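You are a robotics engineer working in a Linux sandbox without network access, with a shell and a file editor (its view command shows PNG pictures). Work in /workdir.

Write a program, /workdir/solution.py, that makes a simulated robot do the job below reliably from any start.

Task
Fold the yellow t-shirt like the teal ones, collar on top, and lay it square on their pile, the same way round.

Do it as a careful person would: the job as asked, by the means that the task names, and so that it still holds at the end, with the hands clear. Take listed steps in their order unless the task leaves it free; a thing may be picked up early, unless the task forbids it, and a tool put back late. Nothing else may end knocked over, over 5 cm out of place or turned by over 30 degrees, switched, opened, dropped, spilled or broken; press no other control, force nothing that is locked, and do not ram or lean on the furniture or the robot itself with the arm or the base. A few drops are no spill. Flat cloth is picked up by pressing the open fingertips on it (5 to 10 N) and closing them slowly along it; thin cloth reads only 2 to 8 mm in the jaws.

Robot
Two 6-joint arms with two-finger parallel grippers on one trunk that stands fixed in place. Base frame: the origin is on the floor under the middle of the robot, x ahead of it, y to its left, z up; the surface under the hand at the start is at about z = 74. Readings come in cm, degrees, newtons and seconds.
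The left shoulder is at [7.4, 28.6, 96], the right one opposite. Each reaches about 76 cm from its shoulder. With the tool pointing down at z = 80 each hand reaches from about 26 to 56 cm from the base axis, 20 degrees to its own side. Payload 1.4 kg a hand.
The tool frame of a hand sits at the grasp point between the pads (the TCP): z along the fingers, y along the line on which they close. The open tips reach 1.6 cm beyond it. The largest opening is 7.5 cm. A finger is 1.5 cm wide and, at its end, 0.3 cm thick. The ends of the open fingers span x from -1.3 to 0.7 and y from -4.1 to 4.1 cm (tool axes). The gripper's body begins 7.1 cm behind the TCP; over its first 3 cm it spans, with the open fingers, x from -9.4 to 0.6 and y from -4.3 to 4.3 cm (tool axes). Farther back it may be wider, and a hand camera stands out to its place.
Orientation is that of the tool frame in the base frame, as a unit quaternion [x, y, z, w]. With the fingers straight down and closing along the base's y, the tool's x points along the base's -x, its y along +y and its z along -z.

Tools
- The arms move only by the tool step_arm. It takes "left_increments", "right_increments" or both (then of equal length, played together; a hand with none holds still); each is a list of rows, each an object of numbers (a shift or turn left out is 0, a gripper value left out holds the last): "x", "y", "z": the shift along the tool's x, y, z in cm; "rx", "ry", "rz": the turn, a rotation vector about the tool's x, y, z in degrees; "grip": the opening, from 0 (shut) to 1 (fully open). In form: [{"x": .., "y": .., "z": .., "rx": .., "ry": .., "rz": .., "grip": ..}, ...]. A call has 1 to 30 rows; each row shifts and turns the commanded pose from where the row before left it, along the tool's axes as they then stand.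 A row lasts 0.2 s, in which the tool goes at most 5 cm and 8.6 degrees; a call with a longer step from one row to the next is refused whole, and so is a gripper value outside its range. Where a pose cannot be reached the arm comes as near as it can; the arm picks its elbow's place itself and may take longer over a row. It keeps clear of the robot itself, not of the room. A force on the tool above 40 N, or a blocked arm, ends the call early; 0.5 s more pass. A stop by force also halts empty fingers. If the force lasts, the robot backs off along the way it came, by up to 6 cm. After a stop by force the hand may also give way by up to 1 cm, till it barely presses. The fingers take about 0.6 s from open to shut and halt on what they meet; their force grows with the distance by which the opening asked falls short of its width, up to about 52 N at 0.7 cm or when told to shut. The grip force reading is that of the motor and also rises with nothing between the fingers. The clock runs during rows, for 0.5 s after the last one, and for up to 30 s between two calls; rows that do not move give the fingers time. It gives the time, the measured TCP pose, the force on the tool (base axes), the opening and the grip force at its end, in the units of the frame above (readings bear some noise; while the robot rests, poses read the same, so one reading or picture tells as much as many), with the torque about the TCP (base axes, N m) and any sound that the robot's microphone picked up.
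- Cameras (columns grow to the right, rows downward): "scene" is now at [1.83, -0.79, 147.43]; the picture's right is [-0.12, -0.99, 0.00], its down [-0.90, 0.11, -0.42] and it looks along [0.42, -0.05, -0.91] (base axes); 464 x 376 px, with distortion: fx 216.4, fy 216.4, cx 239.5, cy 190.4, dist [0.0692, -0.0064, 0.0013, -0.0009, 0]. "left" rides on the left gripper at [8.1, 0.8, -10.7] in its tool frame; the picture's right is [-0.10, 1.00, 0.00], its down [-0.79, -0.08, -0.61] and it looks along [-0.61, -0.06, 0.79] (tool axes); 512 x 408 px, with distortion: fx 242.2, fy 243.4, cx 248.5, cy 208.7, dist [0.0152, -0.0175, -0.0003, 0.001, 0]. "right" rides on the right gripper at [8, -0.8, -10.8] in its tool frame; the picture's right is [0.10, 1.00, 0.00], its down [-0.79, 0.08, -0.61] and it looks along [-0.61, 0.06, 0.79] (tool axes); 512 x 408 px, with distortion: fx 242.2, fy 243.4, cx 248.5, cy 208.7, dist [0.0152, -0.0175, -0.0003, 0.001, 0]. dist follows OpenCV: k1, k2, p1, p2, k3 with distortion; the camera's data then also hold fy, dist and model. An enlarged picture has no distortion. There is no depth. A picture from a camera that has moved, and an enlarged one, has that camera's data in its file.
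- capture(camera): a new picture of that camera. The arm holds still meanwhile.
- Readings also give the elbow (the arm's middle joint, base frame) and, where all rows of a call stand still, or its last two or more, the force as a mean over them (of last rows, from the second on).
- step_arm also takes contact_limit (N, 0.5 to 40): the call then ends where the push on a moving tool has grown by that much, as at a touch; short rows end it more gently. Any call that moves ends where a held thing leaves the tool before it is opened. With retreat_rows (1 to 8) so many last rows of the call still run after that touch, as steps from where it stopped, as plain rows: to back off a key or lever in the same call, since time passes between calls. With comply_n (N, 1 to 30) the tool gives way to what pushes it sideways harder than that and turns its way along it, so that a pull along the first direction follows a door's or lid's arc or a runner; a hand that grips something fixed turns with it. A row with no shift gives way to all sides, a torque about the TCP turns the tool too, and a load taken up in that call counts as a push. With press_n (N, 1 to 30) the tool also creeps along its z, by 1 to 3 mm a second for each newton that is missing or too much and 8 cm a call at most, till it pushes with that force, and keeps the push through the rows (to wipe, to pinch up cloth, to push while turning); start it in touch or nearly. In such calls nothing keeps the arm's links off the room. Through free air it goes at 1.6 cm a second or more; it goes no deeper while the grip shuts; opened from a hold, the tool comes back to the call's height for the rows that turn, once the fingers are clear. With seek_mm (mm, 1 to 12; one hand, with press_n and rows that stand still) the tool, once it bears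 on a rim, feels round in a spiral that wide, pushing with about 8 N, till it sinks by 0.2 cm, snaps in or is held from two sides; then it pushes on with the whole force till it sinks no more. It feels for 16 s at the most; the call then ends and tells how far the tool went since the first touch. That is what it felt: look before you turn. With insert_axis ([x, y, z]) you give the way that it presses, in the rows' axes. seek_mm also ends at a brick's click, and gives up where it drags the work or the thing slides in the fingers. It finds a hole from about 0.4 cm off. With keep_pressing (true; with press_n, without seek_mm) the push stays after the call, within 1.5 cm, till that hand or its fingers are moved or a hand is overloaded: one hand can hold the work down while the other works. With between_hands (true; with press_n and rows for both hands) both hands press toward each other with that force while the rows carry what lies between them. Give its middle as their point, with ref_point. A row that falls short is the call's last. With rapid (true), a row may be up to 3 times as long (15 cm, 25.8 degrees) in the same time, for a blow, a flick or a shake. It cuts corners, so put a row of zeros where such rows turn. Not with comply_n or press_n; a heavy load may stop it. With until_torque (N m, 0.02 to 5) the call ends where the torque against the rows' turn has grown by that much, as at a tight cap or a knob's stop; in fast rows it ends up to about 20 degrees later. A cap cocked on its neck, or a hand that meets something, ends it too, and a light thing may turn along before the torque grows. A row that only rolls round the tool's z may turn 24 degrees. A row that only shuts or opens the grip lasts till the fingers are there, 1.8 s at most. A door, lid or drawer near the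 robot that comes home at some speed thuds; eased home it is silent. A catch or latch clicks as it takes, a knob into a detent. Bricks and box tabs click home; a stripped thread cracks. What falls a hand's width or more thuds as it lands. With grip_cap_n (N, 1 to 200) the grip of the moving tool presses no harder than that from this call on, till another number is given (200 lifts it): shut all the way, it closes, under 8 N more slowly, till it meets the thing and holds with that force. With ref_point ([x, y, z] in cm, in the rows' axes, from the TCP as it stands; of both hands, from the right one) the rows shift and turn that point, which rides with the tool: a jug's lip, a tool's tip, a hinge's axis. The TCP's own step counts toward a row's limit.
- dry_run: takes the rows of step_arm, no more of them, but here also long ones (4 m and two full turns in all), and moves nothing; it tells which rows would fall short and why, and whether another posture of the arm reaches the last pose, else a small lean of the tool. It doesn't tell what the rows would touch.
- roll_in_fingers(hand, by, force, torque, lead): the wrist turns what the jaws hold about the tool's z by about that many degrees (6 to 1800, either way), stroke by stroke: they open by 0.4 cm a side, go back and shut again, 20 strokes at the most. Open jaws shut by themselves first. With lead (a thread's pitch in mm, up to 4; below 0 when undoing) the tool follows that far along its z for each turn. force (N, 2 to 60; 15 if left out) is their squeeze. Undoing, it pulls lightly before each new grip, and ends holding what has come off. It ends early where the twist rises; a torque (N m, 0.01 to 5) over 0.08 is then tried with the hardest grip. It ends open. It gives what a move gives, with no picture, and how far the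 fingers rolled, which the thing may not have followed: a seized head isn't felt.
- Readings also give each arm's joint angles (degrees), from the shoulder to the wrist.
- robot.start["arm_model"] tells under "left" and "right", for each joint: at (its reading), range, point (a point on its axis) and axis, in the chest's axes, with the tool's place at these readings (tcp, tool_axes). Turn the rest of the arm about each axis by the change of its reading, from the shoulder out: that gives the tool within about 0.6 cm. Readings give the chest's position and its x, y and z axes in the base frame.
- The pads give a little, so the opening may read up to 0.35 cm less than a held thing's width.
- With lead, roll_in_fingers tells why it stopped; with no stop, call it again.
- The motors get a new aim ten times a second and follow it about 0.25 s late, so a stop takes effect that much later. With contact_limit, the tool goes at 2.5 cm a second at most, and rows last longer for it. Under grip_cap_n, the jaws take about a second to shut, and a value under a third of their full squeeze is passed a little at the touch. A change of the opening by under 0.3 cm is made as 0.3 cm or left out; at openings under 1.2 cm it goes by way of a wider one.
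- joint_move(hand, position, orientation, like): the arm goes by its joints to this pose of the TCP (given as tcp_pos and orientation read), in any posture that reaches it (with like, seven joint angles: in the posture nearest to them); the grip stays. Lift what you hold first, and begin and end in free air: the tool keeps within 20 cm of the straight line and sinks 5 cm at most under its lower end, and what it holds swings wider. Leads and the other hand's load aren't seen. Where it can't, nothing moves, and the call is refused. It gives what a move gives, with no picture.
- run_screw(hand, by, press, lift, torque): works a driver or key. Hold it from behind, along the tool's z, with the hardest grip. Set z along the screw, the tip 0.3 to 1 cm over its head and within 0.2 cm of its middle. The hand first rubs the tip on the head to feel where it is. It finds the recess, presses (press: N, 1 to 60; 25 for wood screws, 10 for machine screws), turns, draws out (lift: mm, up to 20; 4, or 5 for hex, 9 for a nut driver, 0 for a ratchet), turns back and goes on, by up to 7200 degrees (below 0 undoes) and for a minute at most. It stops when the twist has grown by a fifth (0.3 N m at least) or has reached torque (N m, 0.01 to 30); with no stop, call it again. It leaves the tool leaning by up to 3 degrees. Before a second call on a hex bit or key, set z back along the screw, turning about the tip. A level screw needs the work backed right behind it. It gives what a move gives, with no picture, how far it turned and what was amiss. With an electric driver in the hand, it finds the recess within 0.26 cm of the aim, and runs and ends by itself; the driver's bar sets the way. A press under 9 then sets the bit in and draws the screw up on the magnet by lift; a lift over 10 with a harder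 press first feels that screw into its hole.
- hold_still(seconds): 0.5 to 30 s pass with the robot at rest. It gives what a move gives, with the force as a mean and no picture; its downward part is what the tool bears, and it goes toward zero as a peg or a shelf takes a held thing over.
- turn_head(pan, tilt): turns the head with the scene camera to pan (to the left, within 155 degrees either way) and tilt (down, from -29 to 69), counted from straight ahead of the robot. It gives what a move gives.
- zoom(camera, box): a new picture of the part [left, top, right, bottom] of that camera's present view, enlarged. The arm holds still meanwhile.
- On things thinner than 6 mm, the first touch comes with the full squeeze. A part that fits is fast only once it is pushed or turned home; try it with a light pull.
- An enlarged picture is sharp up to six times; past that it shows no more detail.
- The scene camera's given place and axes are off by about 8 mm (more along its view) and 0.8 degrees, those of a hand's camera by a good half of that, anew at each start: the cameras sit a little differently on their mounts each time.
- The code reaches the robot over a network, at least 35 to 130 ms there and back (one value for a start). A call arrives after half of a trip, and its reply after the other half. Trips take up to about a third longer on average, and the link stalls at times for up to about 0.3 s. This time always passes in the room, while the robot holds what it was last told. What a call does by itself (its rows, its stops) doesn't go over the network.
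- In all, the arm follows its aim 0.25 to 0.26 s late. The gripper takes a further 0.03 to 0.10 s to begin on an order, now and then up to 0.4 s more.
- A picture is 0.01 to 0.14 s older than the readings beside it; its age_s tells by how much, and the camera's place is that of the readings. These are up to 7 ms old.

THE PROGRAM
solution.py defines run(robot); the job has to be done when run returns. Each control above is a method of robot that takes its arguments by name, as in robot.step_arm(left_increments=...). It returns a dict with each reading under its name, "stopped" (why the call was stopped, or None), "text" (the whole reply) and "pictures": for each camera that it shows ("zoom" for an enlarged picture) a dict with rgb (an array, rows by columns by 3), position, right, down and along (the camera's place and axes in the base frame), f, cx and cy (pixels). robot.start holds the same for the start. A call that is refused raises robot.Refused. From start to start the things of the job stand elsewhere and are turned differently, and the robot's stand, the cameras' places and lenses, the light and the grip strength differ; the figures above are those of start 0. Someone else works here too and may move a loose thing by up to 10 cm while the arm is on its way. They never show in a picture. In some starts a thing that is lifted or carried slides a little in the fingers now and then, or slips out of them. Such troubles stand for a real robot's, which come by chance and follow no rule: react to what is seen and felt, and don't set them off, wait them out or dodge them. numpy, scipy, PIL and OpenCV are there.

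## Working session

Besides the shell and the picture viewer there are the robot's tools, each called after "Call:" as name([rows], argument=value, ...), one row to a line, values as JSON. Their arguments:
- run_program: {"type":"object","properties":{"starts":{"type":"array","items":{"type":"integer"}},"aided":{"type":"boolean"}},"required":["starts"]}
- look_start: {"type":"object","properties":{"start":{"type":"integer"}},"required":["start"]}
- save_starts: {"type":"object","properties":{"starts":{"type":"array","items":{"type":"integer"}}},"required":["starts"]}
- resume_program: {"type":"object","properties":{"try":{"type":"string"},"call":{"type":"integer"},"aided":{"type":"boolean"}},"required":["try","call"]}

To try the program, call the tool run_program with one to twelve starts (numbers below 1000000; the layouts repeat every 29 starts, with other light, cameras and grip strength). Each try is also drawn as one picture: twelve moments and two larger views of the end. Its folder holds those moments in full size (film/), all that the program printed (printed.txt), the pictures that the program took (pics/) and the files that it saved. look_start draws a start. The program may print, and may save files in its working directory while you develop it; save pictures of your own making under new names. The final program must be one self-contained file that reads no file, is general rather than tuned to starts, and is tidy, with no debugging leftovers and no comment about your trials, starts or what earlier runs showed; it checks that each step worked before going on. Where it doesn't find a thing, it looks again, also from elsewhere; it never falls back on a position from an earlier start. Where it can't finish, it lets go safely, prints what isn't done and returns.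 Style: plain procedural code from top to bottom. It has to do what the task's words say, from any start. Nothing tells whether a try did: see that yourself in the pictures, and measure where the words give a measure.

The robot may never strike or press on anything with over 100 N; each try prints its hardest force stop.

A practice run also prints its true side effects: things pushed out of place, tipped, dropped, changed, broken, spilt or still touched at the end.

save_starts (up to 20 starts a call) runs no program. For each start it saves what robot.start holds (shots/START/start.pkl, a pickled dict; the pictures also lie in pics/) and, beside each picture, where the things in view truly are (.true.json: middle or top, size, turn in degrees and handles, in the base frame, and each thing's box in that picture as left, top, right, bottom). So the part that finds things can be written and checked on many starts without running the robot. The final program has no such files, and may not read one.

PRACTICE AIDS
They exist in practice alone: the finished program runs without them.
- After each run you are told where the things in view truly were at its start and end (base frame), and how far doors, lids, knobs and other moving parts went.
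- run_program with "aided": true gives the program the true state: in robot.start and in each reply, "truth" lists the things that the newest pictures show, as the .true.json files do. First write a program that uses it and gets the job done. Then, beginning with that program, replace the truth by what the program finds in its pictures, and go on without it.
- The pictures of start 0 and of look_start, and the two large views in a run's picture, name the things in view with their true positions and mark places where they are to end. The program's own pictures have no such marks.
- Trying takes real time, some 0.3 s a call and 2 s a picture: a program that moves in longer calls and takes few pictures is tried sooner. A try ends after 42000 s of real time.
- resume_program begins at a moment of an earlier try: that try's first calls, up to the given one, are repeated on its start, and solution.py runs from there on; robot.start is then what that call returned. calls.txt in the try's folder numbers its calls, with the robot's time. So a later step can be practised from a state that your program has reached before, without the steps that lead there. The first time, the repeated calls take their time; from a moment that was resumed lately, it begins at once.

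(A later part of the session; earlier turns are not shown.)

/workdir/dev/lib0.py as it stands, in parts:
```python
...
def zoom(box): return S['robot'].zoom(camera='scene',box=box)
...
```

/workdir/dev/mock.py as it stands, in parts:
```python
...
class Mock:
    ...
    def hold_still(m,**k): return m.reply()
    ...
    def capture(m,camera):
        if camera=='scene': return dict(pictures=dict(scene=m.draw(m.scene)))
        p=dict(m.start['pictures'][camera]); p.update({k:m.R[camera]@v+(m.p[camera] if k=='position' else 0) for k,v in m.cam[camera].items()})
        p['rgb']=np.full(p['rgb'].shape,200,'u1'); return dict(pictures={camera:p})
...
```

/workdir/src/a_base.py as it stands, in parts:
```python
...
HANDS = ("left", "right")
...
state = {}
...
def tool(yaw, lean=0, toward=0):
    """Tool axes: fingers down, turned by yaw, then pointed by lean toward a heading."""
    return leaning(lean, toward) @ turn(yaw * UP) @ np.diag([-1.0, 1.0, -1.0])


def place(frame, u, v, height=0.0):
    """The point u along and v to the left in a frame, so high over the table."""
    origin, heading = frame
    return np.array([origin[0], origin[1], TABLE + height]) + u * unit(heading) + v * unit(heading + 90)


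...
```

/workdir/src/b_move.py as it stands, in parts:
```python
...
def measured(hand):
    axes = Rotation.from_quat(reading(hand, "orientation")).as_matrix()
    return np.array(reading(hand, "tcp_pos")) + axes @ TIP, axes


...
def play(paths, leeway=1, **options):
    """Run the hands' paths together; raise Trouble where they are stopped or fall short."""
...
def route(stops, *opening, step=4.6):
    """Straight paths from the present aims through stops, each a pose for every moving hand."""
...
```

```bash
cd /workdir; python3 - <<'P'
import glob,re,numpy as np
R=[]
for d in sorted(glob.glob('runs/05[2367]*')):
    try: L=open(d+'/log.txt').read().split('\n')
    except: continue
    if 'Not done' in open(d+'/printed.txt').read(): continue
    def tr(i): return next((eval(l[9:]) for l in L[i:] if l.startswith('   truth') and 'neck' in l),None)
    ih=[i for i,l in enumerate(L) if l.startswith('   half')]; ip=[i for i,l in enumerate(L) if l.startswith('   packet [')]
    if not ih or tr(ih[-1]) is None: continue
    t=[tr(ih[-1])]+[tr(i) for i in (ip[0],ip[-3],ip[-2],ip[-1])]
    z=[x['top_z']-(78 if x['centre'][2]>78 else 74) for x in t]; R.append(z+[t[-1]['centre'][2]-78])
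    print(d[5:],np.round(R[-1],1))
print(np.mean(R,0).round(2),np.std(R,0).round(2)); print(np.corrcoef(np.array(R).T).round(2))
P
```

```text
052_start235 [2.2 4.3 3.6 4.5 3.7 1.4]
052_start237 [3.3 3.8 3.6 4.3 4.  1.4]
052_start261 [3.1 3.6 3.5 3.6 3.6 1.4]
052_start262 [3.6 3.8 3.8 4.4 4.  1.3]
052_start267 [2.5 4.1 4.1 3.9 3.7 1.2]
052_start271 [2.5 3.5 3.4 4.2 3.6 1.3]
052_start275 [3.1 3.5 3.4 3.9 3.5 1.3]
052_start283 [2.3 4.2 3.9 3.9 3.9 1.4]
052_start284 [2.5 3.6 3.3 3.4 3.2 1.2]
052_start287 [3.  4.4 4.  4.3 4.1 1.4]
052_start289 [2.3 3.6 3.6 4.  3.6 1.3]
053_start262 [3.5 4.  4.  4.7 3.9 1.4]
053_start263 [2.4 4.  4.  4.8 3.9 1.4]
053_start265 [3.3 3.4 3.1 3.4 3.1 1.2]
053_start268 [2.3 3.9 3.5 3.6 3.5 1.3]
053_start270 [2.5 3.6 3.6 4.1 3.8 1.3]
053_start272 [2.6 3.4 3.2 3.8 3.5 1.3]
053_start273 [2.3 3.6 3.3 3.9 3.4 1.4]
053_start278 [3.8 4.2 3.7 4.  3.5 1.3]
053_start279 [2.8 3.6 3.3 4.3 3.6 1.4]
053_start280 [2.3 3.9 3.2 3.6 3.5 1.2]
053_start281 [2.3 4.  3.3 3.8 3.3 1.3]
053_start286 [2.4 3.8 3.6 4.  3.5 1.3]
056_start261 [2.3 3.4 3.2 4.2 3.7 1.4]
056_start267 [2.6 4.1 3.9 4.1 3.7 1.3]
056_start275 [2.5 3.9 3.7 4.4 3.7 1.3]
056_start281 [2.3 3.9 3.6 4.3 3.9 1.4]
056_start295 [2.3 3.9 3.4 4.2 3.6 1.4]
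056_start303 [2.4 3.7 3.6 4.1 3.6 1.3]
056_start319 [2.5 3.6 3.8 4.6 3.7 1.4]
056_start323 [2.4 3.9 3.9 4.6 3.7 1.3]
056_start325 [2.4 3.8 3.8 4.7 4.4 1.4]
056_start328 [2.4 3.7 3.7 4.1 3.7 1.3]
056_start331 [2.5 4.1 3.7 4.3 3.8 1.4]
056_start344 [3.5 3.6 3.3 4.1 3.4 1.3]
057_start295 [2.4 3.8 3.3 4.6 3.9 1.4]
057_start300 [3.2 4.7 3.4 3.9 3.6 1.4]
057_start303 [2.3 4.2 3.4 4.  3.5 1.4]
057_start306 [2.5 3.5 3.2 4.2 3.7 1.4]
057_start316 [2.3 4.1 3.8 3.9 3.6 1.4]
057_start319 [2.4 4.1 3.8 4.7 4.  1.4]
057_start323 [2.4 4.1 3.4 4.6 3.8 1.3]
057_start328 [3.6 4.1 3.5 4.  3.5 1.4]
057_start331 [2.4 4.  3.7 4.3 4.  1.4]
057_start342 [2.3 3.9 3.4 3.7 3.6 1.4]
[2.64 3.86 3.57 4.13 3.68 1.34] [0.44 0.29 0.26 0.35 0.24 0.07]
[[ 1.    0.04  0.03 -0.06 -0.07 -0.06]
 [ 0.04  1.    0.48  0.19  0.29  0.28]
 [ 0.03  0.48  1.    0.48  0.61  0.16]
 [-0.06  0.19  0.48  1.    0.74  0.48]
 [-0.07  0.29  0.61  0.74  1.    0.5 ]
 [-0.06  0.28  0.16  0.48  0.5   1.  ]]
```

```bash
cd /workdir; cat > dev/insp_tail.py <<'P'

def log(part): pass
def run(robot):
    state["robot"] = robot
    r = robot.capture(camera="scene")
    t = [t for t in r["truth"] if "size" in t and t["centre"][2] > 76][0]
    import json
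    json.dump(r["truth"], open("truth.json", "w"), default=lambda a: np.asarray(a).tolist())
    pile = np.array(t["centre"]), t["yaw"] + 90
    state["reading"] = robot.hold_still(seconds=0.5)
    state["aim"] = {hand: measured(hand) for hand in HANDS}
    for u, v in ((-4, -9.2), (-14, -9.2), (-14, -20), (-14, 1)):
        try:
            play(route([{"right": (place(pile, u, v, 20), tool(pile[1]))}], 7.5))
        except (Trouble, robot.Refused) as e:
            print(u, v, e)
        robot.hold_still(seconds=0.5)
        robot.zoom(camera="right", box=[70, 0, 430, 290])
P
cat src/a_base.py src/b_move.py dev/insp_tail.py > solution.py; python3 -m py_compile solution.py; for s in 361 362 367; do tail -1 runs/059_start$s/calls.txt; done
```

```text
123 152.4 s zoom
122 160.4 s zoom
122 148.9 s zoom
```

```bash
cd /workdir; ls; ls old | tail -20; cat mkfinal.sh; wc -l src/*.py solution.py; cat dev/insp_tail.py
```

```text
__pycache__
dev
mk.sh
mkfinal.sh
old
pics
runs
shots
solution.py
src
start0
summ.py
v.sh
x
e_steps_v6.py
e_steps_v7.py
e_steps_v8.py
e_steps_v9.py
solution_050.py
solution_054.py
solution_058.py
src_054
src_057
src_058
v1
x1.py
x2.py
x3.py
x4.py
x5.py
x6.py
x7.py
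x8.py
xp.py
cd /workdir; python3 - <<'P'
import re
s='\n\n\n'.join(''.join(l for l in open(f'src/{f}.py') if '#DBG' not in l).strip('\n') for f in ('a_base','b_move','c_see','d_hand','e_steps'))+'\n'
open('solution.py','w').write(s)
P
python3 -m py_compile solution.py
  108 src/a_base.py
   90 src/b_move.py
  266 src/c_see.py
   96 src/d_hand.py
   37 src/dbg.py
  345 src/e_steps.py
  216 solution.py
 1158 total

def log(part): pass
def run(robot):
    state["robot"] = robot
    r = robot.capture(camera="scene")
    t = [t for t in r["truth"] if "size" in t and t["centre"][2] > 76][0]
    import json
    json.dump(r["truth"], open("truth.json", "w"), default=lambda a: np.asarray(a).tolist())
    pile = np.array(t["centre"]), t["yaw"] + 90
    state["reading"] = robot.hold_still(seconds=0.5)
    state["aim"] = {hand: measured(hand) for hand in HANDS}
    for u, v in ((-4, -9.2), (-14, -9.2), (-14, -20), (-14, 1)):
        try:
            play(route([{"right": (place(pile, u, v, 20), tool(pile[1]))}], 7.5))
        except (Trouble, robot.Refused) as e:
            print(u, v, e)
        robot.hold_still(seconds=0.5)
        robot.zoom(camera="right", box=[70, 0, 430, 290])
```

```bash
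cd /workdir; cat old/solution_058.py | sed -n 1,420p
```

```text
"""Fold the yellow t-shirt and lay it, collar up, on the pile of teal ones."""
import cv2
import numpy as np
from scipy import ndimage, optimize
from scipy.spatial.transform import Rotation

HANDS = ("left", "right")
SIDE = {"left": 1, "right": -1}
SHOULDER = {hand: np.array([6.0, 30 * SIDE[hand], 96]) for hand in HANDS}
UP = np.array([0.0, 0.0, 1.0])
TABLE = 74.0
TIP = np.array([-0.3, 0.0, 1.6])  # middle of the fingertips, in the tool frame
FULL_OPENING = 7.5
CELL = 0.2
MAP_X, MAP_Y = np.meshgrid(np.arange(8, 92, CELL), np.arange(-85, 60, CELL), indexing="ij")

# Left halves of two outlines as (u toward the collar, v to the left): a spread shirt from
# the middle of its hem, and a folded one from its centre.
SPREAD = np.array([(0, 15.1), (23.3, 15.1), (21.9, 18.7), (30.1, 23.8), (36.4, 12.6), (38.2, 9), (40.2, 5), (38.7, 2)])
FOLDED = np.array([(-9.7, 3), (-9.2, 7.7), (-8.0, 8.6), (6.3, 8.6), (8.2, 6.8), (9.3, 4.5), (8.8, 2)])
SLEEVE_SPAN, HALF_WIDTH, FOLDED_LENGTH, PILE_HEIGHT = 46.6, 8.8, 19.9, 4.0
CLEAR_SPOTS = (30, -55), (17, -58), (30, -14), (40, -45)  # where the right hand waits while the head looks at the pile

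state = {}


class Trouble(Exception):
    """A step did not go as planned."""


# ---------------------------------------------------------------- geometry
# A pose is (fingertip position, tool axes); a frame is (origin, heading).


def unit(heading):
    return np.array([np.cos(np.radians(heading)), np.sin(np.radians(heading)), 0.0])


def heading_of(vector):
    return np.degrees(np.arctan2(vector[1], vector[0]))


def turn(vector):
    return Rotation.from_rotvec(np.radians(vector)).as_matrix()


def turn_between(a, b):
    return np.degrees(Rotation.from_matrix(a.T @ b).as_rotvec())


def blend(a, b, t):
    return a @ turn(turn_between(a, b) * t)


def leaning(lean, toward):
    return turn(lean * unit(toward - 90))


def tool(yaw, lean=0, toward=0):
    """Tool axes: fingers down, turned by yaw, then pointed by lean toward a heading."""
    return leaning(lean, toward) @ turn(yaw * UP) @ np.diag([-1.0, 1.0, -1.0])


def place(frame, u, v, height=0.0):
    """The point u along and v to the left in a frame, so high over the table."""
    origin, heading = frame
    return np.array([origin[0], origin[1], TABLE + height]) + u * unit(heading) + v * unit(heading + 90)


def local(frame, points):
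    origin, heading = frame
    return (np.asarray(points)[..., :2] - origin[:2]) @ np.array([unit(heading)[:2], unit(heading + 90)[:2]]).T


def joints(hand, pose):
    """The arm's joint angles at a pose, and the length by which it could stretch further."""
    tip, axes = pose
    side = SIDE[hand]
    wrist = tip - axes @ (TIP + [4.41, 0, 16.64]) - SHOULDER[hand]
    azimuth = heading_of(wrist)
    out, across, fingers = unit(azimuth), unit(azimuth + 90), axes[:, 2]
    link = fingers - across * (fingers @ across)
    link /= np.linalg.norm(link)
    ahead, above = (wrist - 7.39 * link) @ out - 2, (wrist - 7.39 * link)[2]
    span, upper, fore = np.hypot(ahead, above), 26.4, 25.22
    a = np.degrees(np.arccos(np.clip((upper**2 + span**2 - fore**2) / (2 * upper * span), -1, 1)))
    b = np.degrees(np.arccos(np.clip((fore**2 + span**2 - upper**2) / (2 * fore * span), -1, 1)))
    shoulder, elbow = 90 - heading_of((ahead, above)) - a, 13.75 + a + b
    pitch = 180 - heading_of((-link[2], link @ out)) - shoulder - elbow
    swing = 90 + side * np.degrees(np.arcsin(fingers @ across))
    front = np.cross(link, across)
    roll = side * heading_of((-axes[:, 0] @ front, axes[:, 0] @ np.cross(fingers, front)))
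    return np.array([-side * azimuth, shoulder, elbow, pitch, swing, roll]), upper + fore - span


def in_reach(hand, pose):
    angles, slack = joints(hand, pose)
    return slack > 1.0 and angles[2] < 170 and abs(angles[3]) < 85 and abs(angles[4] - 90) < 84


def within_reach(hand, tip, axes):
    """The pose, with its fingers pointed away from the shoulder and rolled as far as it takes to reach it."""
    outward = heading_of(tip - SHOULDER[hand])
    poses = ((tip, leaning(lean, outward) @ axes) for lean in range(60))
    tip, axes = next((pose for pose in poses if in_reach(hand, pose)), (tip, axes))
    roll = joints(hand, (tip, axes))[0][5]
    return tip, axes @ turn(SIDE[hand] * (roll - np.clip(roll, -115, 115)) * UP)


# ------------------------------------------------------------------ motion


def reading(hand, name):
    return state["reading"][f"{hand}_{name}"]


def measured(hand):
    axes = Rotation.from_quat(reading(hand, "orientation")).as_matrix()
    return np.array(reading(hand, "tcp_pos")) + axes @ TIP, axes


def rows_along(hand, path):
    """Rows for step_arm through (tip, axes) or (tip, axes, opening), from the hand's present aim."""
    rows, (tip, axes) = [], state["aim"][hand]
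    for next_tip, next_axes, *opening in path:
        shift = axes.T @ (next_tip - next_axes @ TIP - tip + axes @ TIP)
        row = dict(zip(("x", "y", "z", "rx", "ry", "rz"), map(float, [*shift, *turn_between(axes, next_axes)])))
        if opening:
            row["grip"] = float(opening[0]) / FULL_OPENING
        rows.append(row)
        tip, axes = next_tip, next_axes
    return rows


def play(paths, leeway=1, **options):
    """Run the hands' paths together; raise Trouble where they are stopped or fall short."""
    for first in range(0, len(next(iter(paths.values()))), 30):
        part = {hand: path[first:first + 30] for hand, path in paths.items()}
        rows = {f"{hand}_increments": rows_along(hand, path) for hand, path in part.items()}
        state["reading"] = state["robot"].step_arm(**rows, **options)
        fault = state["reading"]["stopped"]
        for hand, path in part.items():
            (tip, axes), (true_tip, true_axes) = path[-1][:2], measured(hand)
            if "press_n" in options:
                sunk = (true_tip - tip) @ axes[:, 2] + max(0.0, reading(hand, "wrist_force")[2]) / 14
                tip = tip + sunk * axes[:, 2]
            lag = max(np.linalg.norm(tip - true_tip) / 2.5, np.linalg.norm(turn_between(axes, true_axes)) / 5)
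            if lag > (2 if "press_n" in options else leeway):
                fault = fault or f"the {hand} hand fell short of its aim"
            if "press_n" not in options and (tip[2] > TABLE + 3.5 or lag > 1):
                trust = 1.0 if lag > 0.35 else 0.5
                tip, axes = tip + trust * (true_tip - tip), blend(axes, true_axes, trust)
            state["aim"][hand] = tip, axes
        if fault:
            state["aim"].update({hand: measured(hand) for hand in part})
            raise Trouble(fault)


def fractions(count):
    return np.arange(1, count + 1) / count


def line(start, end, count, *opening):
    return [(start[0] + (end[0] - start[0]) * t, blend(start[1], end[1], t), *opening) for t in fractions(count)]


def route(stops, *opening, step=4.6):
    """Straight paths from the present aims through stops, each a pose for every moving hand."""
    paths, last = {hand: [] for hand in stops[0]}, state["aim"]
    for stop in stops:
        stop, count = {hand: within_reach(hand, *pose) for hand, pose in stop.items()}, 1
        for hand, (tip, axes) in stop.items():
            angle = np.linalg.norm(turn_between(last[hand][1], axes))
            count = max(count, int(np.ceil(max(np.linalg.norm(tip - last[hand][0]) / step, angle / 8.3))))
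        for hand in stop:
            paths[hand] += line(last[hand], stop[hand], count, *opening)
        last = stop
    return paths


def shifted(poses, shift):
    return {hand: (pose[0] + shift, pose[1]) for hand, pose in poses.items()}


def aims(hands=HANDS):
    return {hand: state["aim"][hand] for hand in hands}


def park(right=(33, -29)):
    """Lift the hands and take them out of the head camera's view of the work."""
    lifted, aside = {}, {}
    for hand, spot in zip(HANDS, ((33, 33), right)):
        (tip, axes), spot = state["aim"][hand], np.array([*spot, TABLE + 17])
        if np.linalg.norm(tip - spot) > 2:
            lifted[hand], aside[hand] = (tip + max(0.0, TABLE + 11 - tip[2]) * UP, axes), (spot, tool(0))
    if aside:
        play(route([lifted, aside]))


# ------------------------------------------------------------------ vision
# The head camera's pictures are laid out as maps of the table. Each hand camera then
# tells where its fingertips are on that map, which takes out the errors of both.


def project(picture, points):
    rays = np.asarray(points, float) - picture["position"]
    depth = np.maximum(rays @ picture["along"], 1e-3)
    x, y = rays @ picture["right"] / depth, rays @ picture["down"] / depth
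    k1, k2, p1, p2, k3 = picture.get("dist", np.zeros(5))
    r2 = np.minimum(x * x + y * y, 3)
    radial = 1 + r2 * (k1 + r2 * (k2 + r2 * k3))
    x, y = x * radial + 2 * p1 * x * y + p2 * (r2 + 2 * x * x), y * radial + p1 * (r2 + 2 * y * y) + 2 * p2 * x * y
    return np.stack([picture["cx"] + picture["f"] * x, picture["cy"] + picture.get("fy", picture["f"]) * y], -1)


def rays_of(picture, pixels):
    lens = np.array([[picture["f"], 0, picture["cx"]], [0, picture.get("fy", picture["f"]), picture["cy"]], [0, 0, 1]])
    dist = np.array(picture.get("dist", np.zeros(5)))
    flat = cv2.undistortPoints(np.array(pixels, float).reshape(-1, 1, 2), lens, dist).reshape(-1, 2)
    return flat[:, :1] * picture["right"] + flat[:, 1:] * picture["down"] + picture["along"]


def colours(picture):
    """Masks of the yellow and teal cloth and of the pale table, whatever the colour of the light."""
    red, green, blue = np.log(cv2.GaussianBlur(picture["rgb"], (0, 0), 0.8) + 8.0).transpose(2, 0, 1)
    greenness, warmth, bright = green - red, green - blue, red > np.log(100)
    plain = bright & (np.abs(greenness + 0.1) < 0.22) & (warmth < 0.35)
    cast = (np.median(greenness[plain]), np.median(warmth[plain])) if plain.sum() > 2000 else (-0.13, 0.17)
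    greenness, warmth = greenness - cast[0], warmth - cast[1]
    teal = (greenness > 0.27) & (green > np.log(30))
    yellow = (warmth > 0.37) & (warmth + greenness > 0.2) & (red > np.log(45)) & ~teal
    return {"yellow": yellow, "teal": teal, "pale": bright & ~yellow & ~teal}


def on_map(picture, mask, height):
    pixels = project(picture, np.stack([MAP_X, MAP_Y, np.full_like(MAP_X, TABLE + height)], -1)).astype("f4")
    return cv2.remap(mask.astype("f4"), pixels[..., 0], pixels[..., 1], cv2.INTER_LINEAR) > 0.5


def largest(mask):
    labels, _ = ndimage.label(ndimage.binary_opening(mask, iterations=2))
    return ndimage.binary_fill_holes(labels == 1 + np.argmax(np.bincount(labels.ravel(), minlength=2)[1:]))


def cells(mask):
    return np.c_[MAP_X[mask], MAP_Y[mask]]


def distance_field(mask):
    outside, inside = (cv2.distanceTransform(m.astype("u1"), cv2.DIST_L2, cv2.DIST_MASK_PRECISE) for m in (~mask, mask))
    return np.where(mask, 0.5 - inside, outside - 0.5).astype(float) * CELL


def sample(grid, points):
    index = [(points[..., 0] - MAP_X[0, 0]) / CELL, (points[..., 1] - MAP_Y[0, 0]) / CELL]
    return ndimage.map_coordinates(grid, index, order=1, mode="nearest")


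def zoom_on(centre, half):
    scene = state["scene"]
    corners = project(scene, [[centre[0] + a, centre[1] + b, TABLE + 1] for a in (-half, half) for b in (-half, half)])
    size = scene["rgb"].shape[1::-1]
    box = [*np.clip(corners.min(0), 0, size), *np.clip(corners.max(0), 0, size)]
    picture = state["robot"].zoom(camera="scene", box=[int(edge) for edge in box])["pictures"]["zoom"]
    return {**picture, "position": picture["position"] + state["head_error"] * UP}


def footprint(picture, colour, heights):
    """Where on the map the picture shows that colour at all of these heights; notes what the robot hides."""
    masks = colours(picture)
    dark = ndimage.binary_opening(~np.any(list(masks.values()), axis=0), iterations=8)
    state["hidden"] = ndimage.binary_dilation(on_map(picture, dark, heights[0]) | on_map(picture, dark, heights[-1]), iterations=4)
    return largest(np.all([on_map(picture, masks[colour], height) for height in heights], axis=0))


def find(colour, heights=(0.4,)):
    """Footprint of the cloth of that colour, from a wide picture and then a close one."""
    for pan in (None, 20, -45, -15):
        if pan is not None:
            state["robot"].turn_head(pan=pan, tilt=65)
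        state["scene"] = state["robot"].capture(camera="scene")["pictures"]["scene"]
        points = cells(footprint(state["scene"], colour, heights))
        if len(points) > 1500:
            low, high = points.min(0), points.max(0)
            mask = footprint(zoom_on((low + high) / 2, max(high - low) / 2 + 5), colour, heights)
            if mask.sum() > 1500:
                return mask
    raise Trouble(f"no {colour} shirt is in view")


def extent(points, axis, low, high):
    """The ends, along one axis, of the points that lie between low and high on the other."""
    band = points[(points[:, 1 - axis] > min(low, high)) & (points[:, 1 - axis] < max(low, high)), axis]
    if len(band) < 20:
        raise Trouble("the cloth is not where its outline should be")
    return np.percentile(band, [0.5, 99.5]) + [-0.15, 0.15]


def edge_near(mask, point, inward):
    """Where the line through a point, followed inward, first meets the shape."""
    points = point + np.arange(-6, 6, 0.05)[:, None] * inward
    inside = sample(mask.astype(float), points) > 0.5
    if inside[0] or not inside.any():
        raise Trouble("the edge of the cloth is not where it should be")
    return points[np.argmax(inside)]


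def square_frame(mask):
    """Frame (middle of the near edge, heading) and length of an oblong shape that points roughly ahead."""
    points = cells(mask)
    if len(points) < 1000:
        raise Trouble("the cloth is not in view")
    frame = points.mean(0), 0.0
    for _ in range(4):
        inside = local(frame, points)
        near, far = extent(inside, 0, -7, 7)
        along = np.linspace(near + 3.5, far - 5, 10)
        edges = np.array([extent(inside, 1, u - 0.5, u + 0.5) for u in along])
        slope, middle = np.polyfit(along, edges.mean(1), 1)
        frame = place(frame, 0, middle), frame[1] + np.degrees(np.arctan(slope))
    return (place(frame, near, 0), frame[1]), far - near


def outline(half, left=np.inf, right=np.inf):
    """A whole outline from its left half, cut off so far to either side."""
    return np.clip(np.vstack([half, half[::-1] * [1, -1]]), [-np.inf, -right], [np.inf, left])


def filled(corners):
    pixels = np.round((corners - [MAP_X[0, 0], MAP_Y[0, 0]]) / CELL).astype("i4")
    return cv2.fillPoly(np.zeros(MAP_X.shape, "u1"), [pixels[:, ::-1].copy()], 1) > 0


def fit_outline(mask, corners, headings, origin=None):
    """Lay an outline on a shape that may be partly hidden.

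    Gives its frame, the share of the outline that is seen and how far the shape sticks out of it."""
    if mask.sum() < 1500:
        raise Trouble("the cloth is not in view")
    anchor = np.array([35.0, 0.0])
    shape = filled(corners + anchor)
    field, middle = distance_field(shape), cells(shape).mean(0) - anchor
    rim = cells(mask & ~ndimage.binary_erosion(mask))[::3]
    weight = 1 - 0.8 * sample(state["hidden"].astype(float), rim)

    def beyond(guess):
        return sample(field, local((guess[:2], guess[2]), rim) + anchor) + CELL / 2

    def misfit(guess, scale):
        off = beyond(guess)
        scale = np.where(off > 0, 2 * scale, scale)
        return np.where(off > 0, 1, weight) * off / np.sqrt(1 + (off / scale) ** 2)

    fits = []
    for heading in headings:
        guess = [*(place((cells(mask).mean(0), heading), *-middle) if origin is None else origin)[:2], heading]
        for scale in (4, 1.5, 0.6) if origin is None else (1.5, 0.6):
            fit = optimize.least_squares(misfit, guess, args=(scale,), x_scale=[1, 1, 3], max_nfev=25)
            guess = fit.x
        fits.append(fit)
    best = min(fits, key=lambda fit: fit.cost).x
    frame = place((best, 0), 0, 0), best[2]
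    edge = np.array([place(frame, u, v) for u, v in cells(shape & ~ndimage.binary_erosion(shape))[::3] - anchor])
    return frame, np.mean(np.abs(sample(distance_field(mask), edge)) < 1.2), np.percentile(beyond(best), 99)


def was_moved(picture, colour, mask, height):
    """Whether the picture shows cloth of that colour beside its known footprint."""
    shown = ndimage.binary_opening(on_map(picture, colours(picture)[colour], height) & ~state["hidden"], iterations=2)
    beside = distance_field(mask)
    return np.sum(shown & (beside > (3 if colour == "teal" else 1.5)) & (beside < 11.5)) * CELL**2 > 6


def find_pile():
    """Frame of the pile; the right arm moves on while it hides too much of it."""
    for spot in dict.fromkeys([state["clear"], *CLEAR_SPOTS]):
        park(right=spot)
        try:
            mask = find("teal", (1.5, 3.0))
            frame, seen, excess = fit_outline(mask, outline(FOLDED), (-25, 0, 25))
        except Trouble:
            continue
        if seen > 0.6 and excess < 2:
            whole = filled(np.array([place(frame, u, v)[:2] for u, v in outline(FOLDED)]))
            state.update(pile=mask | whole, clear=spot)
            return frame
    raise Trouble("the pile is not in view")


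def mount_error(picture, pose, gap):
    """How far a hand camera sits from its given place (tool axes), from where it shows the fingertips."""
    tip, axes = pose
    bright = np.log(cv2.GaussianBlur(picture["rgb"][..., 0].astype("f4"), (0, 0), 0.8) + 10)
    bright += 0.4 * colours(picture)["yellow"].astype("f4")
    score, kernel, fade = 0, np.ones((7, 7), "u1"), np.exp(-np.arange(41) / 14)[:, None]
    for s in (-1, 1):
        wedge = np.zeros((41, 61), "u1")
        cv2.fillPoly(wedge, [np.array([[30 + s * a, b] for a, b in ((-2, 10), (-5, 22), (-4, 40), (20, 40), (2, 10))])], 1)
        outer, inner = (cv2.dilate(wedge, kernel) - wedge) * fade, (wedge - cv2.erode(wedge, kernel)) * fade
        u, v = project(picture, tip + axes @ [0.9, s * (gap / 2 + 0.15), 0])
        patch = cv2.getRectSubPix(bright, (111, 91), (u, v + 10))
        match = cv2.matchTemplate(patch, (outer / outer.sum() - inner / inner.sum()).astype("f4"), cv2.TM_CCORR)
        score = score + ndimage.maximum_filter(match, 3)
    down, right = np.array(np.unravel_index(np.argmax(cv2.GaussianBlur(score, (0, 0), 1.5)), score.shape)) - 25
    depth = (tip - picture["position"]) @ picture["along"]
    return -axes.T @ (right * np.array(picture["right"]) + down * np.array(picture["down"])) * depth / picture["f"]


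def rim_pixels(picture, pose, gap):
    """Pixels of a hand camera's picture where the yellow cloth borders on the table."""
    tip, axes = pose
    masks = colours(picture)
    labels, _ = ndimage.label(ndimage.binary_opening(masks["yellow"], iterations=2))
    cloth = ndimage.binary_fill_holes((np.bincount(labels.ravel()) > 1500)[labels] & (labels > 0))
    table = ndimage.binary_dilation(ndimage.binary_opening(masks["pale"], iterations=3), iterations=5)
    rim = (cloth & ~ndimage.binary_erosion(cloth, border_value=1) & table).astype("u1")
    finger = np.array([[1.3, -0.4, 0.3], [1.3, 0.7, 0.3], [-0.7, -0.4, 0.3], [-4.7, -0.4, -6.6], [0.3, -0.5, -6.6], [0.3, 4, -6.6], [-4.7, 4, -6.6]])
    for s in (-1, 1):
        corners = project(picture, tip + (finger + [0, gap / 2, 0]) * [1, s, 1] @ axes.T)
        cv2.fillConvexPoly(rim, cv2.convexHull(corners.astype("i4")), 0)
```

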